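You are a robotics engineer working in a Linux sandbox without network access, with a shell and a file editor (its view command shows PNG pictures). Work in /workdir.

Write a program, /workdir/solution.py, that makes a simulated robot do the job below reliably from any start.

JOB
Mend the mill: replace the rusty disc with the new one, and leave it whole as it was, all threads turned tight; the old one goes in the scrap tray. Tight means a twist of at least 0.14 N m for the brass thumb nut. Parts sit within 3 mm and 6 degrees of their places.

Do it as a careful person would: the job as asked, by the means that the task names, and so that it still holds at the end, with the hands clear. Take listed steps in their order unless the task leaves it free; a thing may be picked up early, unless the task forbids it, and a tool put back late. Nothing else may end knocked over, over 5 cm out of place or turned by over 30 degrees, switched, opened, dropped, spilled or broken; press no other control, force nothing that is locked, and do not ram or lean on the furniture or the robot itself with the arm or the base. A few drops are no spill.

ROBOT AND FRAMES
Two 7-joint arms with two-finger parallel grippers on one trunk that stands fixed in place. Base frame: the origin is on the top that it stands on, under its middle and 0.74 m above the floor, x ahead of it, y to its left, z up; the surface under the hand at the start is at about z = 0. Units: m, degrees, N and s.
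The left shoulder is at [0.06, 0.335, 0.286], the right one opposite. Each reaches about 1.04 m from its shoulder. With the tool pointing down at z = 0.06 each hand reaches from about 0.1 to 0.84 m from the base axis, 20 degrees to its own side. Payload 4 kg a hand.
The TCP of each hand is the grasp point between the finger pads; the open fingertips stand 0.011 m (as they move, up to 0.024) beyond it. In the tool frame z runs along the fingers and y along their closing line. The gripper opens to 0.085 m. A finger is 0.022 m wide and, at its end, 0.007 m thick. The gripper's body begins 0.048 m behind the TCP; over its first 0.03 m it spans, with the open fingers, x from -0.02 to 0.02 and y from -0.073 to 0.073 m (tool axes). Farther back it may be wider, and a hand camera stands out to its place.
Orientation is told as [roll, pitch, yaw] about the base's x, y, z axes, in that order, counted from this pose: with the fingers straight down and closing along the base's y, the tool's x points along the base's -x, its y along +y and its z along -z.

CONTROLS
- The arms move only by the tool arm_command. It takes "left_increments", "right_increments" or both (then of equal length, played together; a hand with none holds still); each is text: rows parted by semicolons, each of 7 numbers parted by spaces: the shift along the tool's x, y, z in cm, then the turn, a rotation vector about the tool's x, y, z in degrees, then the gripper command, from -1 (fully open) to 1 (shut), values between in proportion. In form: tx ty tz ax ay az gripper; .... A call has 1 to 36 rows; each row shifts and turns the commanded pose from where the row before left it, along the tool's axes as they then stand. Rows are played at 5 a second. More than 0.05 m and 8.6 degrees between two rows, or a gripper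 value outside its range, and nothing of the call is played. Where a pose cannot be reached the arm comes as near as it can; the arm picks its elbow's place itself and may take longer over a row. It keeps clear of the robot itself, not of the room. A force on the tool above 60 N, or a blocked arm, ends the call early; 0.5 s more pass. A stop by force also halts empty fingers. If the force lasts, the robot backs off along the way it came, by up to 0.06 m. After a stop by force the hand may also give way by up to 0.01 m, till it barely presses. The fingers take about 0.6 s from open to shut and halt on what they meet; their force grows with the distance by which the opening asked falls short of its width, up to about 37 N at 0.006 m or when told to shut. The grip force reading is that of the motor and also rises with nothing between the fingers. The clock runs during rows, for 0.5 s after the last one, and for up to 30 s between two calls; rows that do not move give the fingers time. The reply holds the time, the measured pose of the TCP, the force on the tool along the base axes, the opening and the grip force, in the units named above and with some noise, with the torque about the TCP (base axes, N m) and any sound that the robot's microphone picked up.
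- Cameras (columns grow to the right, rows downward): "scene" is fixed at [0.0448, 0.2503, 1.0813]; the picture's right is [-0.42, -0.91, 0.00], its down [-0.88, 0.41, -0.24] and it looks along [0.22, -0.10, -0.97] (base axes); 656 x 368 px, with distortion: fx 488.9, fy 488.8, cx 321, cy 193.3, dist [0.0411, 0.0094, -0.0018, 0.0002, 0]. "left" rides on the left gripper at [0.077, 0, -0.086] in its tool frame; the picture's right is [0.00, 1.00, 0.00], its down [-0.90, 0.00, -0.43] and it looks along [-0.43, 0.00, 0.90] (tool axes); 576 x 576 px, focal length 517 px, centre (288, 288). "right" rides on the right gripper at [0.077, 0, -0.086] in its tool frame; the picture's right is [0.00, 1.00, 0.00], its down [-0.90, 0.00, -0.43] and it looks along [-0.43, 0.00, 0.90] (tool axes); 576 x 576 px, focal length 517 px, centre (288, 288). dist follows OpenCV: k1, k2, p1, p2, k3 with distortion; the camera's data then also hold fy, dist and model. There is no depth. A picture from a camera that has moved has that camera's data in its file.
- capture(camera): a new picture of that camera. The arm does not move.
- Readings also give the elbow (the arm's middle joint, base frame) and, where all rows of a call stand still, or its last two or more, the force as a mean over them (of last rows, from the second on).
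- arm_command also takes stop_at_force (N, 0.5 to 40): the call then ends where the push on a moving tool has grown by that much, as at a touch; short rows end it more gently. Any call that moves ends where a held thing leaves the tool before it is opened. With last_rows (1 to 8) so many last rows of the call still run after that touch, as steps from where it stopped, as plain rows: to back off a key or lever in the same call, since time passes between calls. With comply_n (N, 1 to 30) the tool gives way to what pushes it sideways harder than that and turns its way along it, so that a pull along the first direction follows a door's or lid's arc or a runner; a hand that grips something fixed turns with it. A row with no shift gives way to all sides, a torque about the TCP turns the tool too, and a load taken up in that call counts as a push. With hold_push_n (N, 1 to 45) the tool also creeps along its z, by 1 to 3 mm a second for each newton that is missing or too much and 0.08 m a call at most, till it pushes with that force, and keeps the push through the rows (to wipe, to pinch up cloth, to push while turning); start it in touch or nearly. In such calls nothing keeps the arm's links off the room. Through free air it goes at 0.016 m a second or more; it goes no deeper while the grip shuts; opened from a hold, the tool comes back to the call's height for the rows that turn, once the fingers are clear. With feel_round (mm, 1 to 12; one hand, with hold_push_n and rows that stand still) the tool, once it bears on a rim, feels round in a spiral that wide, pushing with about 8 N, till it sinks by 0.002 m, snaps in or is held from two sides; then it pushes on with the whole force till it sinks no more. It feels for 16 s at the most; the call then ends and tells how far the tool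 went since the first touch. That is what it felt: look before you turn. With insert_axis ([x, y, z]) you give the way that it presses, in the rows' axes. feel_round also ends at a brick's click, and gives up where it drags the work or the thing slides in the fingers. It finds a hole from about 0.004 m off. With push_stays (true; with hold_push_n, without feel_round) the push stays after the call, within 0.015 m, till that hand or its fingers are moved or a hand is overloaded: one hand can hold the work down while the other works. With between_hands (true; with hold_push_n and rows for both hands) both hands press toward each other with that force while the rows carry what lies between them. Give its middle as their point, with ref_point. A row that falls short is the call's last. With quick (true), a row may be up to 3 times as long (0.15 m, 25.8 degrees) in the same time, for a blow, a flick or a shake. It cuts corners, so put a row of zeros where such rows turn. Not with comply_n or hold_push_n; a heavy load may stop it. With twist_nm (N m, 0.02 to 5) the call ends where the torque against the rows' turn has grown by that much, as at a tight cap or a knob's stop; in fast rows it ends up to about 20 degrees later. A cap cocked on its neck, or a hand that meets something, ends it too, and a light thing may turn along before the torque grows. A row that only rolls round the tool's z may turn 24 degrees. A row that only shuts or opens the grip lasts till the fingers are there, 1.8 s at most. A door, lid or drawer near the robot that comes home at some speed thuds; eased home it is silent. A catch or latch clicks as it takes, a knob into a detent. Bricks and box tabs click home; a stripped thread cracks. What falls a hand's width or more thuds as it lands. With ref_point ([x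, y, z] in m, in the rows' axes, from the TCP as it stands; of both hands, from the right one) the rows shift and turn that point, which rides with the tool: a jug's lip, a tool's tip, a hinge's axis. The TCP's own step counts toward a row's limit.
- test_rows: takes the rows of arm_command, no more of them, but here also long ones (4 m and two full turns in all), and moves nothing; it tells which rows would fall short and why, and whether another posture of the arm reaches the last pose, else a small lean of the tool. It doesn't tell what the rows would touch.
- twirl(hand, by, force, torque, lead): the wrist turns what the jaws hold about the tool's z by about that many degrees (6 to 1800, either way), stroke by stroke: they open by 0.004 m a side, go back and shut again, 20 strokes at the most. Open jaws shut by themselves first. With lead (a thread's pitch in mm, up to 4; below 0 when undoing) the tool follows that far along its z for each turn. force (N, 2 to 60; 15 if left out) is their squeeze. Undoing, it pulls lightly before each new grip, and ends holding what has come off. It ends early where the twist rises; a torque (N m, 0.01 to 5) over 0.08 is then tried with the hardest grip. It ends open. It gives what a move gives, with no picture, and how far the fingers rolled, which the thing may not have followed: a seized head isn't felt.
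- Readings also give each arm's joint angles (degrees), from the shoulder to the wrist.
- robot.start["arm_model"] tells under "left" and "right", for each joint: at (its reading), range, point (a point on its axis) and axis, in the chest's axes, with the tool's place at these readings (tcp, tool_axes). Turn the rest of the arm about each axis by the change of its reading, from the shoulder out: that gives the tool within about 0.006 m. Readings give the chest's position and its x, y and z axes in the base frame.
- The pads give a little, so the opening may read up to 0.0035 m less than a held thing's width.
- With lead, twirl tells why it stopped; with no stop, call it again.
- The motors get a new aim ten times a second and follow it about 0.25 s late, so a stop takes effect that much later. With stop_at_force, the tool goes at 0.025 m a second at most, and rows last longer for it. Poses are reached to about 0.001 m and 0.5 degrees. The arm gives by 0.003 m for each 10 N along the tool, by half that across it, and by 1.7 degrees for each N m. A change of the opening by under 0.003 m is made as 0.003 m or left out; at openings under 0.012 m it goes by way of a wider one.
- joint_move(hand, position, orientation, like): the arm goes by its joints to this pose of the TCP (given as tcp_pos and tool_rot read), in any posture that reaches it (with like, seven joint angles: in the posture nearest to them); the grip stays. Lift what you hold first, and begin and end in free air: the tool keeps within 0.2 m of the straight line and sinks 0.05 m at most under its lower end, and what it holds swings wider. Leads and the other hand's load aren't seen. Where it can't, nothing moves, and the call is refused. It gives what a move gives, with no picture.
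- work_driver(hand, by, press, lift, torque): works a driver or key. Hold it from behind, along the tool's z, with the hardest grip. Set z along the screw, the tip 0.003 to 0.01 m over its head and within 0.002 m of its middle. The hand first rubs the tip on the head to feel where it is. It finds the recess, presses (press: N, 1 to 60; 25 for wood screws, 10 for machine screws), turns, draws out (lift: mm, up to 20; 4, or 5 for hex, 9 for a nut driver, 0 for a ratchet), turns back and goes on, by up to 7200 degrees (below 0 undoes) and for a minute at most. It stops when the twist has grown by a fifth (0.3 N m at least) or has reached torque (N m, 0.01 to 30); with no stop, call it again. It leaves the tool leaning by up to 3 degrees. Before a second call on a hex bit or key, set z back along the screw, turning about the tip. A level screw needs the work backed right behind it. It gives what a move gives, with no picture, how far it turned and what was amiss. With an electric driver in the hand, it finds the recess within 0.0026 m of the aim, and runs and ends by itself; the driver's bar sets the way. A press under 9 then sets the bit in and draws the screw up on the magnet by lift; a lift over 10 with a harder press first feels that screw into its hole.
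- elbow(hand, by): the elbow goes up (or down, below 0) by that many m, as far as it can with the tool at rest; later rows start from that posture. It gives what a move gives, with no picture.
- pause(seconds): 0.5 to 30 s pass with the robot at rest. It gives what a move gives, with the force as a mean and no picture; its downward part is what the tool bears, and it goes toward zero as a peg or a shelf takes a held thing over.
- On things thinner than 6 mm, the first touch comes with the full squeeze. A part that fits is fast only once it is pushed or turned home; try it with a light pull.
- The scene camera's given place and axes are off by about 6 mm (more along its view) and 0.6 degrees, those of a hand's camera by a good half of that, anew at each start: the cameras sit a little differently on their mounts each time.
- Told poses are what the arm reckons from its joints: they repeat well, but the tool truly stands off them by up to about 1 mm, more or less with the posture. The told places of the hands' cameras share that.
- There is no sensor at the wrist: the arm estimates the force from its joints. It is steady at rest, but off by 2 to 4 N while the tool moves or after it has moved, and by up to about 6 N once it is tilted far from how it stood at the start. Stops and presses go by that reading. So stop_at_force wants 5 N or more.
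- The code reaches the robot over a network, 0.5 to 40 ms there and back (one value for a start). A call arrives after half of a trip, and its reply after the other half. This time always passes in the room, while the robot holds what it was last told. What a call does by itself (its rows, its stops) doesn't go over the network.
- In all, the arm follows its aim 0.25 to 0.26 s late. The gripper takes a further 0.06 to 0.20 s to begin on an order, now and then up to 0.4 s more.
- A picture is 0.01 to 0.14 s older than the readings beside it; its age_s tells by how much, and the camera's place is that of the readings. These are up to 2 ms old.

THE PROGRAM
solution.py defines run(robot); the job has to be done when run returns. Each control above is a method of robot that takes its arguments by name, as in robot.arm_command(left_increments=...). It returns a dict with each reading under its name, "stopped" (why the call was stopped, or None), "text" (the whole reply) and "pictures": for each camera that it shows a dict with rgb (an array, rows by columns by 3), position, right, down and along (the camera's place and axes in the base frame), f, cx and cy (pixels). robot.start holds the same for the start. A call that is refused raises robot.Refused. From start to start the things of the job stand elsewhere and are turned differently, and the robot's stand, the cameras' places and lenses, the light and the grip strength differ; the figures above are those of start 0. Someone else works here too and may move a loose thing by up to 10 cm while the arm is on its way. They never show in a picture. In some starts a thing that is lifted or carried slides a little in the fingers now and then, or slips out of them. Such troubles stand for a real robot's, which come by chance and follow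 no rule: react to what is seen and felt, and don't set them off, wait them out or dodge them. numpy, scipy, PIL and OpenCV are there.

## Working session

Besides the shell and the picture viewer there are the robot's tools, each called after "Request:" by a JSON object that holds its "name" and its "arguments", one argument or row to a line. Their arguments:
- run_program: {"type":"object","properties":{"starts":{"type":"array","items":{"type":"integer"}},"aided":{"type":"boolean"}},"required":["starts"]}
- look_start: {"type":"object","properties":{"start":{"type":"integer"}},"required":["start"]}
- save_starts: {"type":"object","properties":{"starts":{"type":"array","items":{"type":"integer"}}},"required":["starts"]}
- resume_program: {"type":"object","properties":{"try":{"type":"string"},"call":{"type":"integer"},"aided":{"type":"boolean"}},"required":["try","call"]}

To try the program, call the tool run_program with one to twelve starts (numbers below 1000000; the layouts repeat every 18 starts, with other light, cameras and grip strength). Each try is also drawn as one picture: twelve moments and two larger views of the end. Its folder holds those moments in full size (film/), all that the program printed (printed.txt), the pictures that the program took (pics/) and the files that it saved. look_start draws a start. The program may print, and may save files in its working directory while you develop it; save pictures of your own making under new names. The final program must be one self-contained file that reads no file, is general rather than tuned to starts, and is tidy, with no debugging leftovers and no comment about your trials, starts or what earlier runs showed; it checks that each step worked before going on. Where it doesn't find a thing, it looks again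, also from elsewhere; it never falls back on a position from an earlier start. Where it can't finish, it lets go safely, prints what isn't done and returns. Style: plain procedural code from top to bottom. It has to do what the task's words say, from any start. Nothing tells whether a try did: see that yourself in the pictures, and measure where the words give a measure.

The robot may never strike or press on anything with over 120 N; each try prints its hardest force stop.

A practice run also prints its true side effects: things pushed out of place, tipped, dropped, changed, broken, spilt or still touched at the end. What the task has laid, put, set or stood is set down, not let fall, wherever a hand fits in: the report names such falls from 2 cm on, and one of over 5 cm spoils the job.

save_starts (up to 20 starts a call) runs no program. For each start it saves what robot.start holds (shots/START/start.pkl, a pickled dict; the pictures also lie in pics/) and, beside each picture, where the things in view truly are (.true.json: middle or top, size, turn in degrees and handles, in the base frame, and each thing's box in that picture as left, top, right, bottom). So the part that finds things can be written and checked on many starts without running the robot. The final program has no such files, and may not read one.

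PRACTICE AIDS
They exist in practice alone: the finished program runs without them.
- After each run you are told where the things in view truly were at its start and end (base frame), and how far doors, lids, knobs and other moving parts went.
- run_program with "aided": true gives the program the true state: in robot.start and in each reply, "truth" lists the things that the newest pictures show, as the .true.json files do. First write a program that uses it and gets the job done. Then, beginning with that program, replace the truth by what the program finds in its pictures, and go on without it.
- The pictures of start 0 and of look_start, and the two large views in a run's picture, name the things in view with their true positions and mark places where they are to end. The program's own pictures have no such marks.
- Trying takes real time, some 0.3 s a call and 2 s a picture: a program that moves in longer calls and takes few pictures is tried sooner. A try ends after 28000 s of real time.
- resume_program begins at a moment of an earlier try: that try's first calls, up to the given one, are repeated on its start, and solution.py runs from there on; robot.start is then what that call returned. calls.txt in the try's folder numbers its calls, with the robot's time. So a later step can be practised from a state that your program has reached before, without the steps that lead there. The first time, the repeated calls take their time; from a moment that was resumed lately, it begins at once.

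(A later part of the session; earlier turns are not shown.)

```bash
cd /workdir; cat w/off.py; echo ------; cat w/lib1.py; echo ------; cat w/t2.py; echo -----; cat solution.py | tail -120
```

```text
"""offline harness"""
import sys,json,glob,time,os
sys.path.insert(0,'/workdir/w'); import vis
exec(open('/workdir/w/s1.py').read())
CUR={}
def opening_of(h): return CUR['w']
def tool_pose(h): return CUR['tool']
def reset():
    STATE['table tint']={}; STATE['mount']={c:np.eye(4) for c in ('scene','left','right')}
reset()
def V(f,w=0.085):
    c=vis.load(f); cam=f.replace('.png','').split('_')[-1]
    if cam!='scene':
        A=np.column_stack([c['right'],c['down'],c['along']]); M=np.array([[0,1,0],[-0.903,0,-0.4296],[-0.4296,0,0.903]]).T
        T=np.eye(4); T[:3,:3]=Rotation.from_matrix(A@M.T).as_matrix(); T[:3,3]=c['position']-T[:3,:3]@[0.077,0,-0.086]
        CUR.update(w=w,tool=T)
    v=make_view(cam,c); v['name']=f; v['tool']=CUR.get('tool'); return v
def overlay(v,things,mask=True):
    im=np.clip(v['image'],0,255).astype(np.uint8).copy()
    if mask: im[v['free']<0.5,2]=np.maximum(im[v['free']<0.5,2],110)
    for name,pose in things:
        if pose is None: continue
        _,px,n,shown,_=(a[0] for a in outline(v,name,pose[None])); o,f=edge_offsets(v,px,n,1.5)
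        for u,g in zip(px[shown],(f&(abs(o)<0.9))[shown]): cv2.circle(im,(int(round(u[0])),int(round(u[1]))),1,(0,255,0) if g else (255,0,255),-1)
    return im
def fmt(p): return 'None' if p is None else '(%.1f %.1f %.1f yaw %.1f tilt %.1f)'%(*(p[:3,3]*1000),heading(p[:3,0]),tilt_of(p))
def truth_of(s):
    T={}
    for c in ('scene','left','right'):
        for t in json.load(open(f'/workdir/shots/{s}/pics/000_{c}.true.json'))['things']:
            if 'centre' in t: T[t['name']]=t
    return T
------
import numpy as np, cv2, json, pickle, math
from scipy.spatial.transform import Rotation as Rot
DOWN=np.diag([-1.,1,-1])
SHOULDER={'left':np.array([0.06,0.335,0.286]),'right':np.array([0.06,-0.335,0.286])}
S={'aim':{},'jaw':{}}
def Rz(a): return Rot.from_euler('z',a,degrees=True).as_matrix()
def frame(yaw,tilt=(0,0)): return Rot.from_rotvec([tilt[0],tilt[1],0],degrees=True).as_matrix()@Rz(yaw)@DOWN
def split(R,near):
    z=R[:,2]; ax=np.cross([0,0,-1.],z); s=np.linalg.norm(ax)
    t=ax/s*np.degrees(np.arctan2(s,-z[2])) if s>1e-9 else np.zeros(3)
    M=Rot.from_rotvec(-t,degrees=True).as_matrix()@R@DOWN
    yaw=np.degrees(np.arctan2(M[1,0],M[0,0]))
    return near+(yaw-near+180)%360-180,t[:2]
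def pose(h):
    r=S['r']; return np.array(r[h+'_tcp_pos'],float), Rot.from_euler('xyz',r[h+'_tool_rot'],degrees=True).as_matrix()@DOWN
def az(h,p): return np.degrees(np.arctan2(p[1]-SHOULDER[h][1],p[0]-SHOULDER[h][0]))
def sync(h):
    p,R=pose(h)
    q7=S['r'][h+'_joint angles'][6]*(1 if h=='right' else -1)
    S['aim'][h]=(p,*split(R,az(h,p)-180+q7))
def begin(robot):
    S['robot']=robot; S['r']=robot.start
    for h in SHOULDER:
        sync(h); S['jaw'][h]=gc(robot.start[h+'_grip_width']-(0.01 if robot.start[h+'_grip_force']>10 else 0))
def gc(w): return float(np.clip(1-2*w/0.085,-1,1))
def txt(rs): return '; '.join(' '.join('%.4f'%v for v in r) for r in rs)
def show(h,tag=''):
    r=S['r']
    extra=[l for l in r['text'].split('\n') if not l.startswith(('left_','right_','chest','t:')) and 'joints allow' not in l]
    print(tag,h[0],'t',r['t'],r[h+'_tcp_pos'],r[h+'_tool_rot'],'F',r[h+'_contact_force'],'T',r[h+'_torque'][2],'w',r[h+'_grip_width'],r[h+'_grip_force'],'q',[int(q) for q in r[h+'_joint angles']],'STOP' if r['stopped'] else '',extra or '')
def play(h,rs,**kw):
    for i in range(0,len(rs),36):
        S['r']=S['robot'].arm_command(**{h+'_increments':txt(rs[i:i+36])},**kw)
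        if S['r']['stopped']: break
    return S['r']
def move(h,p=None,yaw=None,tilt=None,w=None,step=0.04,astep=8,tag='move',**kw):
    p0,y0,t0=S['aim'][h]
    p=p0 if p is None else np.array(p,float); yaw=y0 if yaw is None else yaw; tilt=t0 if tilt is None else np.array(tilt,float)
    if w is not None: S['jaw'][h]=gc(w)
    n=max(1,int(np.ceil(max(np.linalg.norm(p-p0)/step,np.hypot(yaw-y0,np.linalg.norm(tilt-t0))/astep)-1e-6)))
    rs=[];Ra=frame(y0,t0)
    for i in range(1,n+1):
        Rb=frame(y0+(yaw-y0)*i/n,t0+(tilt-t0)*i/n)
        rs.append([*(Ra.T@(p-p0)/n*100),*Rot.from_matrix(Ra.T@Rb).as_rotvec(degrees=True),S['jaw'][h]]); Ra=Rb
    r=play(h,rs,**kw); S['aim'][h]=(p,yaw,tilt)
    pm,Rm=pose(h)
    if r['stopped'] or 'hold_push_n' in kw: sync(h)
    if tag: show(h,tag+' err%s'%np.round((pm-p)*1000,1))
    return r
def exact(h,p,yaw=None,tilt=None,**kw):
    r=move(h,p,yaw,tilt,**kw); p,yaw,tilt=S['aim'][h]
    for i in range(2):
        pm,Rm=pose(h)
        if np.linalg.norm(pm-p)<0.0009 and Rot.from_matrix(Rm.T@frame(yaw,tilt)).magnitude()<0.009: break
        sync(h); r=move(h,p,yaw,tilt,tag=' fix')
    return r
def jaws(h,w,tag='jaws'):
    S['jaw'][h]=gc(w); r=play(h,[[0]*6+[gc(w)]])
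    if tag: show(h,tag)
    return r
def up(h,dz,**kw): return move(h,S['aim'][h][0]+[0,0,dz],**kw)
T={}
def truth(cam='scene',names=()):
    r=S['robot'].capture(camera=cam)
    for t in r['truth']:
        if 'centre' in t: T[t['name']]=t
        if t['name'] in names and 'centre' in t: print('   ',t['name'],t['centre'],t['yaw'],t['tilt'],t['foot_top_z'])
    return r
def xy(n): return np.array(T[n]['centre'][:2])
def P(q,z): return np.array([q[0],q[1],z])
------
exec(open('/workdir/w/off.py').read())
def around(p,r,g,yaw=False):
    X,Y=np.meshgrid(np.arange(-r,r,g),np.arange(-r,r,g)); P=np.column_stack([X.ravel(),Y.ravel(),0*X.ravel()])+p
    t=np.zeros_like(P); t[:,2]=RANDOM.uniform(0,360,len(P))*yaw; return pose_of(P,t)
vs=[V(f'runs/003_start0/pics/{n}_left') for n in ('010','017','020')]
p,q=search(vs[:1],'mill',around([.25,.22,0],.12,.006),[.005,.005,.005,0,0,0]); print(fmt(p),q)
p[2,3]=0; p,q=calibrate(vs,p); m=STATE['mount']['left']; print(fmt(p),q,np.round(m[:3,3]*1000,2),np.round(Rotation.from_matrix(m[:3,:3]).as_rotvec(degrees=True),2))
STATE['mount']['right']=pose_of([.00147,-.00064,-.0075],[.48,.03,.32])
mill=p; ims=[]
def go(f,w,items):
    v=V('runs/'+f,w); res=[]
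    for name,poses,slack in items:
        t0=time.time(); p,q=search([v],name,poses(v) if callable(poses) else poses,slack); print(f,name,fmt(p),'q %.2f'%q,'%.1fs'%(time.time()-t0)); res.append((name,p))
    ims.append(overlay(v,res))
F=[.003]*3+[3]*3; AX=[.003]*3+[3,3,0]
def held(h): return lambda v: nudged(v['tool']@pose_of([0,0,h],[0,180,0]),RANDOM.normal(size=(500,3))*.003,RANDOM.normal(size=(500,3))*4)
go('003_start0/pics/017_left',0.085,[('handle',nudged(mill,turn=np.outer(np.arange(0,360,2),UP)),[0,0,0,0,0,5]),('crank',nudged(mill,[0,0,.055],np.outer(np.arange(0,360,2),UP)),F),('nut',around([.265,.231,.107],.01,.002),AX),('new disc',around([.3,0,0],.15,.006),[.005,.005,0,0,0,0])])
go('009_start0/pics/076_right',0.029,[('mill',around([.25,.22,0],.12,.006),[.005,.005,.002,0,0,0]),('nut',held(.029),AX)])
go('009_start0/pics/085_right',0.05,[('nut',around([.2,.05,0],.15,.0025),AX)])
go('009_start0/pics/090_left',0.044,[('crank',nudged(mill,[0,0,.055],np.outer(np.arange(0,360,2),UP)),F)])
go('009_start0/pics/093_left',0.044,[('crank',nudged(mill,[0,0,.055],np.outer(np.arange(0,360,2),UP)),F),('mill',around([.265,.231,0],.02,.003),[.005,.005,.002,0,0,0])])
go('009_start0/pics/102_left',0.025,[('crank',held(.055),F),('rest',around([.3,.5,0],.1,.003,True),[.005,.005,0,0,0,5])])
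go('009_start0/pics/118_right',0.04,[('old disc',around([.265,.231,.05],.02,.003),AX),('nut',around([.2,.05,0],.15,.0025),AX)])
go('009_start0/pics/122_right',0.04,[('old disc',around([.265,.231,.05],.02,.003),AX)])
go('009_start0/pics/128_right',0.017,[('old disc',held(.05),AX),('tray',around([.3,-.2,0],.1,.005,True),[.005,.005,0,0,0,5])])
go('009_start0/pics/155_right',0.017,[('new disc',held(.05),AX),('mill',around([.25,.22,0],.12,.006),[.005,.005,.002,0,0,0])])
go('009_start0/pics/179_left',0.025,[('crank',held(.055),F),('mill',around([.25,.22,0],.12,.006),[.005,.005,.002,0,0,0])])
go('009_start0/pics/072_right',0.029,[('nut',held(.029),AX),('mill',around([.265,.231,0],.02,.003),[.005,.005,.002,0,0,0])])
vis.save('w/a.png',ims,4)
-----
import numpy as np, cv2, json, pickle, math
from scipy.spatial.transform import Rotation as Rot
DOWN=np.diag([-1.,1,-1])
SHOULDER={'left':np.array([0.06,0.335,0.286]),'right':np.array([0.06,-0.335,0.286])}
S={'aim':{},'jaw':{}}
def Rz(a): return Rot.from_euler('z',a,degrees=True).as_matrix()
def frame(yaw,tilt=(0,0)): return Rot.from_rotvec([tilt[0],tilt[1],0],degrees=True).as_matrix()@Rz(yaw)@DOWN
def split(R,near):
    z=R[:,2]; ax=np.cross([0,0,-1.],z); s=np.linalg.norm(ax)
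    t=ax/s*np.degrees(np.arctan2(s,-z[2])) if s>1e-9 else np.zeros(3)
    M=Rot.from_rotvec(-t,degrees=True).as_matrix()@R@DOWN
    yaw=np.degrees(np.arctan2(M[1,0],M[0,0]))
    return near+(yaw-near+180)%360-180,t[:2]
def pose(h):
    r=S['r']; return np.array(r[h+'_tcp_pos'],float), Rot.from_euler('xyz',r[h+'_tool_rot'],degrees=True).as_matrix()@DOWN
def az(h,p): return np.degrees(np.arctan2(p[1]-SHOULDER[h][1],p[0]-SHOULDER[h][0]))
def sync(h):
    p,R=pose(h)
    q7=S['r'][h+'_joint angles'][6]*(1 if h=='right' else -1)
    S['aim'][h]=(p,*split(R,az(h,p)-180+q7))
def begin(robot):
    S['robot']=robot; S['r']=robot.start
    for h in SHOULDER:
        sync(h); S['jaw'][h]=gc(robot.start[h+'_grip_width']-(0.01 if robot.start[h+'_grip_force']>10 else 0))
def gc(w): return float(np.clip(1-2*w/0.085,-1,1))
def txt(rs): return '; '.join(' '.join('%.4f'%v for v in r) for r in rs)
def show(h,tag=''):
    r=S['r']
    extra=[l for l in r['text'].split('\n') if not l.startswith(('left_','right_','chest','t:')) and 'joints allow' not in l]
    print(tag,h[0],'t',r['t'],r[h+'_tcp_pos'],r[h+'_tool_rot'],'F',r[h+'_contact_force'],'T',r[h+'_torque'][2],'w',r[h+'_grip_width'],r[h+'_grip_force'],'q',[int(q) for q in r[h+'_joint angles']],'STOP' if r['stopped'] else '',extra or '')
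def play(h,rs,**kw):
    for i in range(0,len(rs),36):
        S['r']=S['robot'].arm_command(**{h+'_increments':txt(rs[i:i+36])},**kw)
        if S['r']['stopped']: break
    return S['r']
def move(h,p=None,yaw=None,tilt=None,w=None,step=0.04,astep=8,tag='move',**kw):
    p0,y0,t0=S['aim'][h]
    p=p0 if p is None else np.array(p,float); yaw=y0 if yaw is None else yaw; tilt=t0 if tilt is None else np.array(tilt,float)
    if w is not None: S['jaw'][h]=gc(w)
    n=max(1,int(np.ceil(max(np.linalg.norm(p-p0)/step,np.hypot(yaw-y0,np.linalg.norm(tilt-t0))/astep)-1e-6)))
    rs=[];Ra=frame(y0,t0)
    for i in range(1,n+1):
        Rb=frame(y0+(yaw-y0)*i/n,t0+(tilt-t0)*i/n)
        rs.append([*(Ra.T@(p-p0)/n*100),*Rot.from_matrix(Ra.T@Rb).as_rotvec(degrees=True),S['jaw'][h]]); Ra=Rb
    r=play(h,rs,**kw); S['aim'][h]=(p,yaw,tilt)
    pm,Rm=pose(h)
    if r['stopped'] or 'hold_push_n' in kw: sync(h)
    if tag: show(h,tag+' err%s'%np.round((pm-p)*1000,1))
    return r
def exact(h,p,yaw=None,tilt=None,**kw):
    r=move(h,p,yaw,tilt,**kw); p,yaw,tilt=S['aim'][h]
    for i in range(2):
        pm,Rm=pose(h)
        if np.linalg.norm(pm-p)<0.0009 and Rot.from_matrix(Rm.T@frame(yaw,tilt)).magnitude()<0.009: break
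        sync(h); r=move(h,p,yaw,tilt,tag=' fix')
    return r
def jaws(h,w,tag='jaws'):
    S['jaw'][h]=gc(w); r=play(h,[[0]*6+[gc(w)]])
    if tag: show(h,tag)
    return r
def up(h,dz,**kw): return move(h,S['aim'][h][0]+[0,0,dz],**kw)
T={}
def truth(cam='scene',names=()):
    r=S['robot'].capture(camera=cam)
    for t in r['truth']:
        if 'centre' in t: T[t['name']]=t
        if t['name'] in names and 'centre' in t: print('   ',t['name'],t['centre'],t['yaw'],t['tilt'],t['foot_top_z'])
    return r
def xy(n): return np.array(T[n]['centre'][:2])
def P(q,z): return np.array([q[0],q[1],z])
NUT,BOWL,CRANK,OLD,NEW='brass thumb nut','food mill bowl','mill crank','rusty disc','new disc'
def watch(cam,tag):
    old={k:v for k,v in T.items()}; truth(cam)
    for k,v in T.items():
        if k in old and np.linalg.norm(np.subtract(v['centre'],old[k]['centre']))>0.004 and k!=NEW: print('MOVED',tag,S['r']['t'],k,old[k]['centre'],old[k]['yaw'],'->',v['centre'],v['yaw'])
    if NEW in T:
        v=T[NEW]; print(tag,S['r']['t'],'disc',v['centre'],v['yaw'],v['tilt'],'rel',np.round(np.array(v['centre'])-pose('right')[0],4),'w',S['r']['right_grip_width'])
def run(robot):
    begin(robot); h='right'
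    for t in robot.start['truth']:
        if 'centre' in t: T[t['name']]=t
    move('left',[0.3,0.6,0.3],-90,tag=None)
    d0=xy(NEW)
    if d0[0]>0.6: return
    for k in range(3):
        d=xy(NEW); y=az(h,d)-150
        move(h,P(d,0.2),y,(0,0),w=0.04,tag=None); watch(h,'over')
        d=xy(NEW); move(h,P(d,0.2),tag=None)
        move(h,P(d,0.05),step=0.03,tag=None); watch(h,'at')
        if np.linalg.norm(d-xy(NEW))>0.005 or T[NEW]['tilt']>10: up(h,0.15,tag=None); continue
        jaws(h,0.008,None)
        for q,z in ((d,0.2),(d+[0,-0.12],0.2),(d,0.2),(d,0.06)):
            r=move(h,P(q,z),step=0.025,tag=None)
            if r['stopped']: show(h,'STOPPED'); break
        watch(h,'carried')
        if not r['stopped']: move(h,P(d,0.04),stop_at_force=6,step=0.004,tag=None)
        jaws(h,0.04,None); move(h,P(pose(h)[0],0.2),tag=None); watch('scene','end')
```

```bash
cd /workdir; cat w/t1.py; echo -----; cat w/t3.py; echo ------; cat w/vis.py; echo -----; for f in w/e7.py w/e8.py w/e9.py; do echo "## $f"; cat $f; done; ls runs/009_start0 runs/009_start0/pics | head -80
```

```text
exec(open('/workdir/w/off.py').read())
ims=[]
for s in range(18):
    reset(); T=truth_of(s); v=V(f'shots/{s}/pics/000_scene'); out='%2d'%s; found=[]
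    for name,tn in (('mill','rusty disc'),('new disc','new disc'),('tray','scrap tray'),('rest','crank rest')):
        t0=time.time(); g=SHAPES[name]['grain']
        X,Y=np.meshgrid(np.arange(0.05,1.05,g),np.arange(-0.7,0.7,g)); P=np.column_stack([X.ravel(),Y.ravel(),0*X.ravel()])
        turn=np.zeros_like(P); yaw=name in('tray','rest')
        if yaw: turn[:,2]=RANDOM.uniform(0,180,len(P))
        p,q=search([v],name,pose_of(P,turn),[.005,.005,0,0,0,5*yaw]); found.append((name,p))
        e=np.linalg.norm(p[:2,3]-T[tn]['centre'][:2])*1000 if p is not None and tn in T else -1
        out+=' | %s e%4.0f q%.2f c%.2f %.1fs'%(name,e,q,colour_match(v,name,p[None])[0] if p is not None else 0,time.time()-t0)
    print(out,flush=True); ims.append(overlay(v,found))
vis.save('w/a.png',ims[:9],3); vis.save('w/b.png',ims[9:],3)
-----
exec(open('/workdir/w/off.py').read())
STATE['mount']['left']=pose_of([.00129,.00199,-.00336],[-.09,-.07,-.23])
vs=[V(f'runs/003_start0/pics/{n}_left') for n in ('008','010','013','020')]
crank=pose_of([.26503,.23037,.10693]); crank[:3,:3]=Rotation.from_euler('xyz',[-0.24,1.82,-95.6],degrees=True).as_matrix(); crank=crank@pose_of([0,0,-.052])
def score(edges,pose):
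    SHAPES['x']=shape(5,edges,{}); g=0;n=0;e=0
    for v in vs:
        _,px,nn,sh,_=(a[0] for a in outline(v,'x',pose[None])); o,f=edge_offsets(v,px,nn,3); g+=(np.exp(-o**2)*f*sh).sum(); n+=sh.sum()
    return g/n
R=sorted([(round(score([path([(18,0,z),(40,0,z)],8,r)],crank),2),z,r) for z in np.arange(28,36,0.5) for r in np.arange(2.5,4.6,.25)])[::-1]; print(R[:4]); z,r=R[0][1:]
R=sorted([(round(score([path([(x,0,z),(62.3,0,z2)],8,r)],crank),2),x,z2) for x in np.arange(38,50,1) for z2 in np.arange(44,60,1)])[::-1]; print(R[:4])
mill=standing([.265,.2309],0,-95.4)
R=sorted([(round(score([path([(-112,0,z),(-165,0,z)],12,r)],mill),2),z,r) for z in np.arange(92,104,0.5) for r in np.arange(8,13,.25)])[::-1]; print(R[:4])
R=sorted([(round(score([path([(-93,0,z),(-104,0,z)],12,r)],mill),2),z,r) for z in np.arange(92,104,0.5) for r in np.arange(2.5,5,.25)])[::-1]; print(R[:4])
------
import numpy as np, cv2, json
def load(f):
    f=f[:-4] if f.endswith('.png') else f
    c=json.load(open(f+'.json')); c={k:(np.array(v) if isinstance(v,list) else v) for k,v in c.items()}
    c['rgb']=cv2.imread(f+'.png')[:,:,::-1].copy(); return c
def proj(c,P):
    d=np.atleast_2d(P)-c['position']; z=d@c['along']
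    return np.stack([c['cx']+c['f']*(d@c['right'])/z,c['cy']+c['f']*(d@c['down'])/z],-1)
def ray(c,uv):
    uv=np.atleast_2d(uv).astype(float)
    return c['along']+np.outer((uv[:,0]-c['cx'])/c['f'],c['right'])+np.outer((uv[:,1]-c['cy'])/c['f'],c['down'])
def onz(c,uv,z):
    d=ray(c,uv); return c['position']+d*((z-c['position'][2])/d[:,2])[:,None]
def circ(x,y,z,r,n=90):
    a=np.linspace(0,2*np.pi,n); return np.stack([x+r*np.cos(a),y+r*np.sin(a),np.full(n,z)],1)
def draw(c,curves,box=None,sc=3):
    im=c['rgb']; x0,y0,x1,y1=box or (0,0,im.shape[1],im.shape[0])
    im=cv2.resize(im[y0:y1,x0:x1],None,fx=sc,fy=sc,interpolation=cv2.INTER_CUBIC)
    for P in curves:
        uv=(proj(c,P)-[x0,y0]+0.5)*sc-0.5
        for u in uv: cv2.circle(im,(int(round(u[0])),int(round(u[1]))),1,(0,255,0),-1)
    return im
def save(f,ims,cols):
    h=max(i.shape[0] for i in ims); w=max(i.shape[1] for i in ims)
    M=np.zeros((h*((len(ims)+cols-1)//cols),w*cols,3),np.uint8)
    for k,i in enumerate(ims): M[(k//cols)*h:(k//cols)*h+i.shape[0],(k%cols)*w:(k%cols)*w+i.shape[1]]=i
    cv2.imwrite(f,M[:,:,::-1])
def tri(cs,uvs):
    A=np.zeros((3,3));b=np.zeros(3)
    for c,u in zip(cs,uvs):
        d=ray(c,u)[0]; d/=np.linalg.norm(d); M=np.eye(3)-np.outer(d,d); A+=M; b+=M@c['position']
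    return np.linalg.solve(A,b)
-----
## w/e7.py
NUT,BOWL,CRANK,OLD,NEW='brass thumb nut','food mill bowl','mill crank','rusty disc','new disc'
def run(robot):
    begin(robot); h='right'; show(h)
    truth('scene'); truth(h)
    T['crank rest']={'centre':[0.32,0.495,0]}; T['scrap tray']={'centre':[0.31,-0.18,0]}; T[NEW]={'centre':[0.348,0.004,0]}
    p,y,t=S['aim'][h]
    up(h,0.0012); move(h,None,y+25); up(h,0.008,step=0.002); truth(h,[NUT,BOWL])
    if T[BOWL]['foot_top_z'][0]>0.002: return
    n=xy(OLD); mid=az(h,n)-180
    exact(h,P(n,0.21),mid,(0,0)); truth(h,[NUT,BOWL])
    spot=np.array([0.17,0.05])
    move(h,P(spot,0.2),az(h,spot)-180); move(h,P(spot,0.045)); truth(h,[NUT])
    move(h,P(spot,0.02),stop_at_force=6,step=0.002); truth(h,[NUT])
    jaws(h,0.05); up(h,0.1); truth(h,[NUT])
    move(h,[0.3,-0.15,0.3])
    h='left'; n=xy(OLD); cy=T[CRANK]['yaw']
    exact(h,P(n,0.22),cy,(0,0),w=0.044); truth(h,[CRANK,OLD])
    exact(h,P(n,0.11),step=0.015); truth(h,[CRANK,OLD])
    jaws(h,0.015); truth(h,[CRANK,OLD])
    up(h,0.07,step=0.008); truth(h,[CRANK,OLD,BOWL])
    peg=xy('crank rest')
    exact(h,P(peg,0.19),-180,step=0.025); truth(h,[CRANK])
    exact(h,P(peg,0.125),step=0.02); truth(h,[CRANK])
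    move(h,P(peg,0.06),stop_at_force=6,step=0.004); truth(h,[CRANK,'crank rest'])
    jaws(h,0.044); truth(h,[CRANK]); up(h,0.11); truth(h,[CRANK])
    move(h,[0.3,0.55,0.3])
    h='right'
    exact(h,P(n,0.22),mid,(0,0),w=0.04); truth(h,[OLD])
    exact(h,P(n,0.10),step=0.015); truth(h,[OLD])
    jaws(h,0.008); up(h,0.085,step=0.008); truth(h,[OLD,BOWL])
    tray=xy('scrap tray')
    move(h,P(tray,0.18),az(h,tray)-180,step=0.025); truth(h,[OLD]); move(h,P(tray,0.07))
    move(h,P(tray,0.04),stop_at_force=6,step=0.003); jaws(h,0.04); up(h,0.1); truth(h,[OLD])
    move(h,P(n,0.25),mid); truth(h,[BOWL]);  move(h,P(n,0.17)); truth(h,[BOWL]); move(h,P(n,0.25))
    d=xy(NEW)
    exact(h,P(d,0.18),az(h,d)-120); truth(h,[NEW]); exact(h,P(d,0.05),step=0.02); truth(h,[NEW]); jaws(h,0.008)
    up(h,0.14,step=0.02); truth(h,[NEW])
    exact(h,P(n,0.19),mid,step=0.025); truth(h,[NEW,BOWL])
    exact(h,P(n,0.173),step=0.01); truth(h,[NEW])
    move(h,P(n,0.09),stop_at_force=6,step=0.003); truth(h,[NEW,BOWL])
    if pose(h)[0][2]>0.11: return
    jaws(h,0.04); truth(h,[NEW]); up(h,0.11); truth(h,[NEW,BOWL])
    n=xy(NEW)
    move(h,[0.3,-0.15,0.3])
    h='left'
    exact(h,P(peg,0.18),-180); exact(h,P(peg,0.069),step=0.02); jaws(h,0.015); truth(h,[CRANK]); up(h,0.12,step=0.01)
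    exact(h,P(n,0.19),T[BOWL]['yaw'],step=0.025); truth(h,[CRANK,BOWL])
    exact(h,P(n,0.165),step=0.01); truth(h,[CRANK])
    move(h,P(n,0.10),stop_at_force=6,step=0.003); truth(h,[CRANK,BOWL])
    if pose(h)[0][2]>0.115: return
    jaws(h,0.044); up(h,0.11); truth(h,[CRANK,BOWL,NEW]); move(h,[0.3,0.55,0.3])
    n=xy(NEW); h='right'; s=xy(NUT)
    exact(h,P(s,0.15),az(h,s)-180,w=0.05); truth(h,[NUT]); exact(h,P(s,0.029),step=0.02); jaws(h,0.02); up(h,0.17,step=0.02); truth(h,[NUT])
    exact(h,P(n,0.2),mid+120,step=0.025); truth(h,[NUT]); exact(h,P(n,0.153),step=0.01); truth(h,[NUT,BOWL])
## w/e8.py
NUT,BOWL,CRANK,OLD,NEW='brass thumb nut','food mill bowl','mill crank','rusty disc','new disc'
def run(robot):
    begin(robot); h='left'; show(h)
    T[NUT]={'centre':[0.171,0.049,0]}
    n=np.array([0.265,0.232])
    for a in (3,-3,0):
        move(h,None,None,(a,0)); truth(h,[CRANK])
    move(h,P(n,0.152),step=0.004)
    play(h,[[0]*6+[S['jaw'][h]]]*3,hold_push_n=8,feel_round=4); sync(h); show(h,'feel'); truth(h,[CRANK,BOWL])
    move(h,P(pose(h)[0],0.10),stop_at_force=6,step=0.003); truth(h,[CRANK,BOWL])
    if pose(h)[0][2]>0.115: return
    jaws(h,0.044); up(h,0.11); truth(h,[CRANK,BOWL,NEW]); move(h,[0.3,0.55,0.3])
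    n=xy(NEW); h='right'; s=xy(NUT); mid=az(h,n)-180
    move(h,P(s,0.15),az(h,s)-180,(0,0),w=0.05); truth(h,[NUT]); move(h,P(s,0.029),step=0.02); jaws(h,0.02); up(h,0.17,step=0.02); truth(h,[NUT])
    move(h,P(n,0.2),mid+120,step=0.025); truth(h,[NUT]); move(h,P(n,0.153),step=0.01); truth(h,[NUT,BOWL])
    move(h,P(n,0.135),stop_at_force=5,step=0.001); truth(h,[NUT,BOWL])
    play(h,[[0]*6+[S['jaw'][h]]]*3,hold_push_n=6,feel_round=3); sync(h); show(h,'feel'); truth(h,[NUT,BOWL])
    up(h,-0.0008,yaw=mid-120); truth(h,[NUT,BOWL])
## w/e9.py
NUT,BOWL,CRANK,OLD,NEW='brass thumb nut','food mill bowl','mill crank','rusty disc','new disc'
def run(robot):
    begin(robot); h='right'; show(h)
    p,y,t=S['aim'][h]; n=np.array([0.262,0.223]); z=0.1415
    for k in range(7):
        jaws(h,0.042,None); move(h,None,y+240,astep=24,tag=None); jaws(h,0.02,None)
        z-=0.00125*240/360
        move(h,P(n,z),y,(0,0),astep=12,tag='turn')
        if k>4: truth(h,[NUT,BOWL])
    jaws(h,0.042,None); move(h,None,y+120,astep=24,tag=None); truth(h,[NUT,BOWL,CRANK])
    S['r']=robot.twirl(hand=h,by=480,lead=1.25,torque=0.2); show(h,'twirl'); truth(h,[NUT,BOWL,CRANK])
    S['r']=robot.twirl(hand=h,by=60,lead=1.25,torque=0.2); show(h,'twirl'); truth(h,[NUT,BOWL,CRANK])
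    S['r']=robot.twirl(hand=h,by=60,lead=1.25,torque=0.3); show(h,'twirl'); truth(h,[NUT,BOWL,CRANK])
runs/009_start0:
calls.txt
film
film.png
pics
printed.txt
solution.py

runs/009_start0/pics:
067_scene.json
067_scene.png
068_right.json
068_right.png
072_right.json
072_right.png
076_right.json
076_right.png
079_right.json
079_right.png
082_right.json
082_right.png
085_right.json
085_right.png
090_left.json
090_left.png
093_left.json
093_left.png
095_left.json
095_left.png
098_left.json
098_left.png
102_left.json
102_left.png
105_left.json
105_left.png
108_left.json
108_left.png
110_left.json
110_left.png
112_left.json
112_left.png
118_right.json
118_right.png
122_right.json
122_right.png
125_right.json
125_right.png
128_right.json
128_right.png
133_right.json
133_right.png
135_right.json
135_right.png
138_right.json
138_right.png
142_right.json
142_right.png
145_right.json
145_right.png
149_right.json
149_right.png
153_right.json
153_right.png
155_right.json
155_right.png
158_right.json
158_right.png
160_right.json
160_right.png
162_right.json
162_right.png
170_left.json
170_left.png
175_left.json
175_left.png
179_left.json
179_left.png
182_left.json
182_left.png
```

View /workdir/start0/pics/000_scene.png

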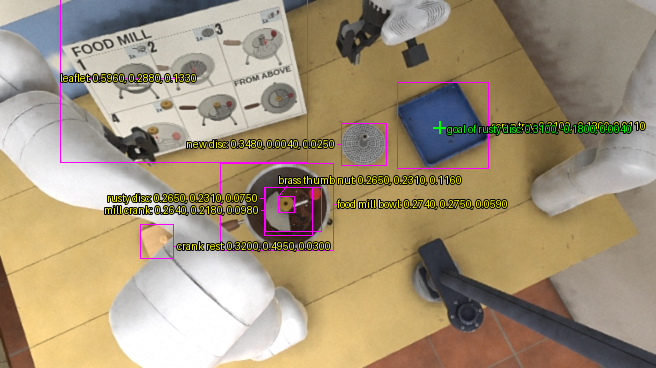

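```bash
cd /workdir; python3 w/t2.py
```

```text
(264.2 230.0 -4.2 yaw 0.0 tilt 0.0) 0.9615384615384616
(265.0 230.8 0.0 yaw 0.0 tilt 0.0) 0.9348739495798319 [ 0.71  2.02 -3.25] [-0.06  0.06 -0.41]
003_start0/pics/017_left handle (265.0 230.8 0.0 yaw -95.4 tilt 0.0) q 0.27 0.1s
003_start0/pics/017_left crank (265.2 231.8 54.9 yaw -95.1 tilt 1.2) q 0.65 0.4s
003_start0/pics/017_left nut (265.0 230.9 107.3 yaw 0.1 tilt 1.1) q 0.90 0.3s
003_start0/pics/017_left new disc (348.1 3.8 0.0 yaw 0.0 tilt 0.0) q 0.88 0.4s
009_start0/pics/076_right mill (263.8 231.8 0.6 yaw 0.0 tilt 0.0) q 0.88 0.3s
009_start0/pics/076_right nut (263.7 231.0 181.0 yaw -113.9 tilt 1.1) q 0.85 0.3s
009_start0/pics/085_right nut (170.6 51.5 4.0 yaw 0.0 tilt 0.3) q 0.86 0.3s
009_start0/pics/090_left crank (264.1 232.1 55.4 yaw -92.0 tilt 1.5) q 0.86 0.5s
009_start0/pics/093_left crank (264.0 232.2 54.8 yaw -92.3 tilt 2.6) q 0.82 0.5s
009_start0/pics/093_left mill (263.6 224.6 -8.5 yaw 0.0 tilt 0.0) q 0.37 0.3s
009_start0/pics/102_left crank (320.0 494.6 134.4 yaw 179.2 tilt 2.2) q 0.88 0.5s
009_start0/pics/102_left rest (326.0 485.8 0.0 yaw 102.6 tilt 0.0) q 0.00 0.2s
009_start0/pics/118_right old disc (264.7 233.9 55.8 yaw 0.3 tilt 0.2) q 0.72 0.3s
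009_start0/pics/118_right nut (169.7 49.9 0.6 yaw 0.0 tilt 0.9) q 0.96 0.3s
009_start0/pics/122_right old disc (264.7 234.2 47.8 yaw -0.4 tilt 4.9) q 0.43 0.3s
009_start0/pics/128_right old disc (310.5 -178.9 131.9 yaw -151.2 tilt 0.6) q 0.88 0.4s
009_start0/pics/128_right tray (309.5 -179.3 0.0 yaw -0.5 tilt 0.0) q 0.56 0.1s
009_start0/pics/155_right new disc (264.7 232.9 115.8 yaw -114.1 tilt 10.9) q 0.48 0.3s
009_start0/pics/155_right mill (263.9 231.8 0.9 yaw 0.0 tilt 0.0) q 0.99 0.3s
009_start0/pics/179_left crank (264.3 233.8 111.1 yaw -92.8 tilt 3.8) q 0.87 0.5s
009_start0/pics/179_left mill (264.2 231.2 0.2 yaw 0.0 tilt 0.0) q 0.95 0.3s
009_start0/pics/072_right nut (265.6 232.4 124.1 yaw 31.1 tilt 1.9) q 0.79 0.3s
009_start0/pics/072_right mill (263.0 230.8 0.7 yaw 0.0 tilt 0.0) q 1.00 0.3s
```

```bash
cd /workdir; cat runs/009_start0/printed.txt | cut -c1-230 | head -90
```

```text
 r t 108.0 [0.264, 0.2309, 0.1439] [-0.1, 0.3, 10.6] F [-1.5, 0.6, -0.9] T -0.11 w 0.029 29.8 q [86, 49, 35, 66, -27, 71, 138]  
move err[ 0.2  0.1 -1.1] r t 108.8 [0.2642, 0.231, 0.144] [-0.1, 0.4, 10.6] F [-1.6, 0.7, -2.0] T -0.08 w 0.029 28.9 q [85, 49, 34, 66, -27, 72, 138]  
move err[ 1.5 -0.1  1.5] r t 110.1 [0.2655, 0.2308, 0.1466] [0.1, 0.1, 35.2] F [0.3, 0.2, 0.9] T 0.1 w 0.029 29.2 q [83, 48, 29, 66, -23, 70, 160]  
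move err[1.3 0.4 1.2] r t 111.5 [0.2653, 0.2313, 0.1543] [0.0, 0.0, 35.1] F [1.6, -0.3, -1.0] T 0.04 w 0.029 29.7 q [83, 48, 29, 65, -22, 71, 159]  
    food mill bowl [0.271, 0.276, 0.059] -92.0 0 [0.0, 0.118]
    brass thumb nut [0.266, 0.232, 0.134] -68.0 0 [0.125, 0.143]
move err[0.5 0.3 1. ] r t 115.8 [0.2655, 0.2313, 0.211] [0.1, 0.1, -110.5] F [1.8, -0.1, -0.1] T 0.05 w 0.029 29.4 q [94, 52, 61, 60, -44, 87, 25]  
 fix err[ 0.  -0.2  0.5] r t 116.5 [0.265, 0.2308, 0.2105] [0.0, 0.1, -110.0] F [2.2, 0.6, -1.7] T 0.15 w 0.029 29.6 q [94, 52, 60, 60, -44, 87, 25]  
    food mill bowl [0.271, 0.276, 0.059] -92.0 0 [0.0, 0.118]
    brass thumb nut [0.265, 0.231, 0.19] 147.0 0 [0.181, 0.199]
move err[ 0.3 -1.  -0.9] r t 118.5 [0.1703, 0.049, 0.1991] [0.0, 0.0, -105.8] F [2.4, 0.0, -0.2] T 0.02 w 0.029 29.6 q [122, 32, 72, 107, -33, 66, 36]  
move err[ 1.2 -0.6 -1.4] r t 119.9 [0.1712, 0.0494, 0.0436] [0.1, 0.2, -105.8] F [2.5, -0.6, -0.2] T 0.06 w 0.029 29.6 q [108, 44, 51, 117, -52, 44, 50]  
    brass thumb nut [0.171, 0.049, 0.023] 151.0 0 [0.014, 0.032]
move err[ 1.  -0.3  9.7] r t 122.5 [0.171, 0.0497, 0.0297] [0.0, 0.1, -105.8] F [2.9, -0.4, 1.1] T 0.08 w 0.029 29.9 q [106, 46, 49, 117, -54, 42, 51] STOP ["stopped in row 10 (right hand): the force on the tool changed by as much
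    brass thumb nut [0.171, 0.049, 0.009] 151.0 0 [0.0, 0.018]
jaws r t 123.5 [0.171, 0.0498, 0.0297] [0.0, 0.1, -105.8] F [3.0, -0.3, 0.9] T 0.1 w 0.0504 0.1 q [106, 46, 49, 117, -54, 42, 52]  
move err[-0.7 -0.5  0. ] r t 124.6 [0.1703, 0.0492, 0.1297] [0.0, 0.2, -105.8] F [1.4, -0.2, -0.5] T -0.11 w 0.0504 0.1 q [115, 35, 61, 113, -39, 54, 40]  
    brass thumb nut [0.171, 0.049, 0.009] 151.0 0 [0.0, 0.018]
move err[-0.6  0.  -0.1] r t 127.0 [0.2994, -0.15, 0.2999] [0.0, 0.3, -105.7] F [1.7, 1.0, -1.3] T 0.19 w 0.0504 0.1 q [133, 8, 108, 109, -8, 73, 51]  
move err[0.1 0.9 0.5] l t 130.2 [0.2651, 0.2319, 0.2205] [0.1, -0.1, -92.1] F [0.0, 3.3, -1.3] T -0.05 w 0.0448 0.0 q [5, -4, -18, 128, -1, 56, -110]  
 fix err[-0.3  0.3 -0.5] l t 131.7 [0.2647, 0.2313, 0.2195] [0.1, 0.0, -92.2] F [-0.4, 2.3, -0.1] T -0.06 w 0.0448 0.1 q [5, -4, -18, 128, -1, 55, -110]  
    mill crank [0.264, 0.218, 0.098] -92.0 3 [0.052, 0.144]
    rusty disc [0.265, 0.231, 0.075] -92.0 0 [0.05, 0.1]
move err[-0.6 -0.3 -1.1] l t 133.9 [0.2644, 0.2307, 0.1089] [0.1, -0.1, -92.2] F [0.3, 0.9, 0.0] T 0.01 w 0.0448 0.1 q [10, 12, -17, 141, 8, 27, -122]  
 fix err[0.1 0.3 0.2] l t 134.6 [0.2651, 0.2313, 0.1102] [-0.4, 0.1, -91.7] F [-1.5, 0.6, -1.4] T -0.09 w 0.0448 0.1 q [10, 12, -17, 140, 7, 28, -122]  
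    mill crank [0.264, 0.218, 0.098] -92.0 3 [0.052, 0.144]
    rusty disc [0.265, 0.231, 0.075] -92.0 0 [0.05, 0.1]
jaws l t 135.6 [0.2652, 0.2311, 0.11] [-0.4, 0.2, -91.6] F [-2.5, 0.7, -0.9] T -0.03 w 0.0248 34.8 q [10, 12, -17, 140, 7, 28, -122]  
    mill crank [0.265, 0.218, 0.098] -92.0 3 [0.052, 0.144]
    rusty disc [0.265, 0.231, 0.075] -92.0 0 [0.05, 0.1]
move err[ 0.5 -0.3  0.6] l t 138.0 [0.2655, 0.2307, 0.1806] [-0.3, 0.1, -91.6] F [-1.8, 2.7, -0.1] T 0.01 w 0.0248 34.9 q [7, 0, -18, 132, 0, 46, -114]  
    food mill bowl [0.271, 0.276, 0.059] -92.0 0 [0.0, 0.118]
    mill crank [0.265, 0.217, 0.168] -92.0 3 [0.123, 0.214]
    rusty disc [0.265, 0.232, 0.075] -93.0 0 [0.05, 0.1]
move err[-1.3  0.3  0.8] l t 141.2 [0.3187, 0.4953, 0.1908] [-0.4, -0.2, -179.5] F [-3.0, -0.5, -1.5] T -0.04 w 0.0248 34.9 q [-39, 9, -8, 120, 2, 50, 29]  
 fix err[ 0.7 -0.5  0.3] l t 142.0 [0.3207, 0.4945, 0.1903] [0.2, 0.0, 179.9] F [-1.8, 0.8, -0.9] T -0.02 w 0.0248 34.7 q [-39, 9, -8, 120, 1, 50, 30]  
 fix err[-0.1  0.  -0.3] l t 142.7 [0.3199, 0.495, 0.1897] [0.2, 0.0, 179.9] F [-1.7, 1.5, -0.8] T 0.03 w 0.0248 34.6 q [-40, 9, -8, 120, 1, 50, 31]  
    mill crank [0.306, 0.495, 0.178] 179.0 3 [0.131, 0.224]
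move err[ 0.   0.1 -0.9] l t 144.1 [0.32, 0.4951, 0.1241] [-0.1, 0.1, 180.0] F [-1.3, -0.1, -1.8] T 0.07 w 0.0248 34.7 q [-38, 17, -7, 126, 3, 35, 28]  
 fix err[-0.2  0.   0.6] l t 144.8 [0.3198, 0.495, 0.1256] [-0.1, 0.1, 180.0] F [-1.2, 0.6, -1.5] T 0.04 w 0.0248 35.0 q [-38, 17, -7, 126, 3, 36, 28]  
    mill crank [0.306, 0.495, 0.113] 179.0 3 [0.067, 0.159]
move err[-0.4  0.   9.8] l t 148.7 [0.3196, 0.495, 0.0698] [-0.1, 0.1, 180.0] F [-0.6, 1.4, 0.1] T 0.04 w 0.0248 34.9 q [-36, 25, -5, 130, 5, 24, 26] STOP ["stopped in row 17 (left hand): the force on the tool changed by as much a
    mill crank [0.306, 0.495, 0.058] 179.0 2 [0.012, 0.104]
    crank rest [0.32, 0.495, 0.03] -90.0 0 [0.0, 0.06]
jaws l t 149.7 [0.3196, 0.495, 0.0698] [-0.1, 0.1, 180.0] F [-0.3, 1.8, -0.7] T 0.03 w 0.0444 0.0 q [-36, 25, -5, 130, 5, 23, 26]  
    mill crank [0.306, 0.495, 0.057] 179.0 4 [0.01, 0.105]
move err[0.6 0.4 0.4] l t 151.0 [0.3202, 0.4954, 0.1802] [-0.2, 0.2, 180.0] F [-2.2, 2.2, 0.8] T -0.02 w 0.0444 0.1 q [-39, 10, -7, 121, 1, 47, 30]  
    mill crank [0.306, 0.495, 0.057] 179.0 4 [0.01, 0.105]
move err[0.8 0.3 0. ] l t 152.4 [0.3008, 0.5503, 0.3] [-0.1, 0.2, -180.0] F [-2.1, -0.1, -1.1] T -0.05 w 0.0444 0.1 q [-45, 3, -2, 104, 0, 71, 42]  
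move err[-1.8  1.2 -0.6] r t 155.1 [0.2632, 0.2322, 0.2194] [0.2, -0.3, -109.8] F [2.2, 0.0, -0.5] T 0.11 w 0.0403 0.1 q [93, 52, 60, 59, -43, 89, 24]  
 fix err[ 1.  -0.3  1.1] r t 155.8 [0.266, 0.2307, 0.2211] [-0.1, 0.5, -109.8] F [1.7, 1.6, 0.1] T -0.07 w 0.0403 0.0 q [93, 51, 60, 60, -43, 88, 25]  
 fix err[ 0.1 -0.6 -0.7] r t 156.6 [0.2651, 0.2304, 0.2193] [-0.1, 0.0, -110.3] F [2.2, -0.2, 0.0] T 0.0 w 0.0403 0.1 q [93, 51, 60, 59, -43, 88, 24]  
    rusty disc [0.265, 0.232, 0.075] -93.0 0 [0.05, 0.1]
move err[-1.2 -0.7 -0.8] r t 158.7 [0.2638, 0.2303, 0.0992] [-0.2, -0.1, -110.3] F [1.9, 0.6, 1.0] T 0.02 w 0.0403 0.0 q [95, 59, 57, 70, -48, 74, 29]  
 fix err[0.9 0.5 0.9] r t 159.5 [0.2659, 0.2315, 0.1009] [-0.1, 0.0, -109.8] F [1.3, 0.2, 1.1] T -0.01 w 0.0403 0.1 q [94, 59, 57, 69, -48, 74, 30]  
 fix err[-0.4 -0.5 -0.8] r t 160.2 [0.2646, 0.2305, 0.0992] [0.4, -0.1, -109.8] F [2.4, -0.5, 0.0] T 0.0 w 0.0403 0.2 q [95, 59, 57, 70, -48, 74, 29]  
    rusty disc [0.265, 0.232, 0.075] -93.0 0 [0.05, 0.1]
jaws r t 161.4 [0.2648, 0.2305, 0.0991] [0.3, -0.1, -109.8] F [2.3, -0.7, 0.3] T 0.02 w 0.0168 26.4 q [95, 59, 57, 70, -48, 74, 30]  
move err[-0.2 -0.4 -0.1] r t 164.1 [0.2648, 0.2306, 0.1849] [0.4, -0.1, -109.8] F [2.6, -0.8, -1.4] T -0.05 w 0.0168 27.0 q [94, 53, 59, 63, -44, 84, 26]  
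    food mill bowl [0.271, 0.276, 0.059] -92.0 0 [0.0, 0.118]
    rusty disc [0.265, 0.231, 0.161] -89.0 0 [0.136, 0.186]
move err[ 0.1 -0.6 -0.1] r t 168.1 [0.3101, -0.1806, 0.1799] [0.0, 0.3, -147.9] F [2.8, 0.1, -1.1] T 0.1 w 0.0168 26.6 q [96, 25, 88, 126, -30, 56, 41]  
    rusty disc [0.311, -0.18, 0.156] -127.0 0 [0.13, 0.181]
move err[ 0.9 -0.7 -0.2] r t 169.2 [0.3109, -0.1807, 0.0698] [0.1, 0.3, -148.0] F [1.9, -0.9, 0.0] T 0.0 w 0.0168 26.9 q [75, 35, 62, 135, -54, 39, 60]  
move err[ 0.8 -0.3 13.4] r t 171.3 [0.3108, -0.1803, 0.0534] [0.1, 0.2, -147.8] F [3.4, -0.6, 1.6] T 0.17 w 0.0168 27.1 q [72, 37, 58, 135, -58, 37, 64] STOP ["stopped in row 7 (right hand): the force on the tool changed by as muc
jaws r t 172.2 [0.3108, -0.1804, 0.0533] [0.1, 0.2, -147.9] F [3.5, -0.2, 1.4] T 0.11 w 0.0399 0.2 q [72, 37, 58, 135, -58, 37, 64]  
move err[ 0.1  0.1 -0.4] r t 173.3 [0.3109, -0.1802, 0.153] [0.0, 0.4, -147.9] F [1.9, 0.3, -0.3] T 0.09 w 0.0399 0.1 q [90, 26, 80, 129, -33, 51, 43]  
    rusty disc [0.312, -0.18, 0.029] -126.0 0 [0.004, 0.054]
move err[ 1.6  0.5 -1.5] r t 176.1 [0.2666, 0.2315, 0.2485] [0.3, -0.5, -110.2] F [1.7, 0.2, 0.2] T 0.17 w 0.0399 0.1 q [91, 50, 59, 54, -41, 93, 22]  
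    food mill bowl [0.271, 0.276, 0.059] -92.0 0 [0.0, 0.118]
move err[ 2.3 -0.2  0. ] r t 177.1 [0.2673, 0.2308, 0.17] [0.1, -0.1, -110.3] F [2.8, 0.7, 0.2] T -0.1 w 0.0399 0.0 q [93, 54, 58, 64, -43, 82, 26]  
    food mill bowl [0.271, 0.276, 0.059] -92.0 0 [0.0, 0.118]
move err[ 2.3  0.  -0.3] r t 178.1 [0.2673, 0.231, 0.2497] [0.1, -0.1, -110.3] F [1.5, 0.4, -0.1] T 0.03 w 0.0399 0.1 q [92, 50, 59, 55, -41, 92, 22]  
move err[0.5 0.3 0. ] r t 180.7 [0.3485, 0.0043, 0.18] [0.2, 0.0, -70.9] F [1.9, -1.2, 0.1] T 0.03 w 0.0399 0.1 q [84, 32, 54, 100, -29, 62, 88]  
 fix err[ 0.6  0.2 -0.1] r t 181.5 [0.3486, 0.0042, 0.1799] [0.2, 0.0, -70.4] F [2.0, -0.5, 0.1] T 0.12 w 0.0399 0.0 q [84, 32, 54, 100, -29, 62, 88]  
    new disc [0.348, 0.004, 0.025] 13.0 0 [0.0, 0.05]
move err[ 0.4 -1.  -0.4] r t 183.4 [0.3484, 0.003, 0.0496] [-0.1, -0.3, -69.9] F [1.2, 1.2, 1.2] T 0.24 w 0.0399 0.0 q [77, 44, 43, 107, -42, 45, 99]  
 fix err[-0.2  0.2 -0.2] r t 184.9 [0.3478, 0.0042, 0.0498] [0.3, 0.1, -70.4] F [1.7, -0.4, 0.3] T 0.09 w 0.0399 0.1 q [77, 44, 43, 108, -42, 44, 99]  
    new disc [0.348, 0.004, 0.025] 13.0 0 [0.0, 0.05]
jaws r t 185.9 [0.3478, 0.0042, 0.0498] [0.3, 0.1, -70.4] F [2.0, -0.3, 0.6] T 0.09 w 0.0178 32.3 q [77, 44, 43, 108, -42, 44, 99]  
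move err[-1.1 -0.8  0.1] r t 187.8 [0.3469, 0.0032, 0.1901] [0.3, 0.1, -70.4] F [1.9, -0.3, -0.7] T 0.04 w 0.0178 32.3 q [85, 31, 54, 99, -28, 63, 87]  
    new disc [0.347, 0.003, 0.166] 13.0 0 [0.14, 0.191]
move err[-0.6 -0.7 -0.6] r t 190.4 [0.2644, 0.2303, 0.1894] [0.5, 0.0, -110.2] F [2.3, -0.2, -0.8] T 0.11 w 0.0178 32.2 q [94, 52, 58, 63, -42, 83, 25]  
 fix err[1.  0.3 0.6] r t 191.1 [0.266, 0.2313, 0.1906] [-0.1, 0.2, -110.1] F [1.1, 0.6, -0.6] T 0.16 w 0.0178 31.8 q [93, 52, 57, 62, -42, 84, 25]  
 fix err[-0.2  0.8  0.4] r t 191.8 [0.2648, 0.2318, 0.1904] [0.4, 0.2, -109.6] F [2.4, 0.2, -0.6] T 0.15 w 0.0178 31.9 q [94, 52, 57, 62, -42, 83, 25]  
    food mill bowl [0.271, 0.276, 0.059] -92.0 0 [0.0, 0.118]
    new disc [0.265, 0.232, 0.166] -26.0 0 [0.141, 0.191]
move err[-0.2  0.1 -0.3] r t 192.8 [0.2648, 0.2311, 0.1727] [0.4, 0.1, -109.6] F [2.6, 0.5, -1.2] T 0.16 w 0.0178 31.9 q [94, 53, 58, 64, -43, 81, 26]  
    new disc [0.265, 0.231, 0.148] -26.0 0 [0.123, 0.173]
move err[0.3 0.8 9.6] r t 198.8 [0.2653, 0.2318, 0.0996] [0.3, 0.2, -109.6] F [3.0, 0.1, 1.6] T 0.06 w 0.0175 31.4 q [94, 58, 55, 70, -46, 73, 29] STOP ["stopped in row 27 (right hand): the force on the tool changed by as much as 
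```

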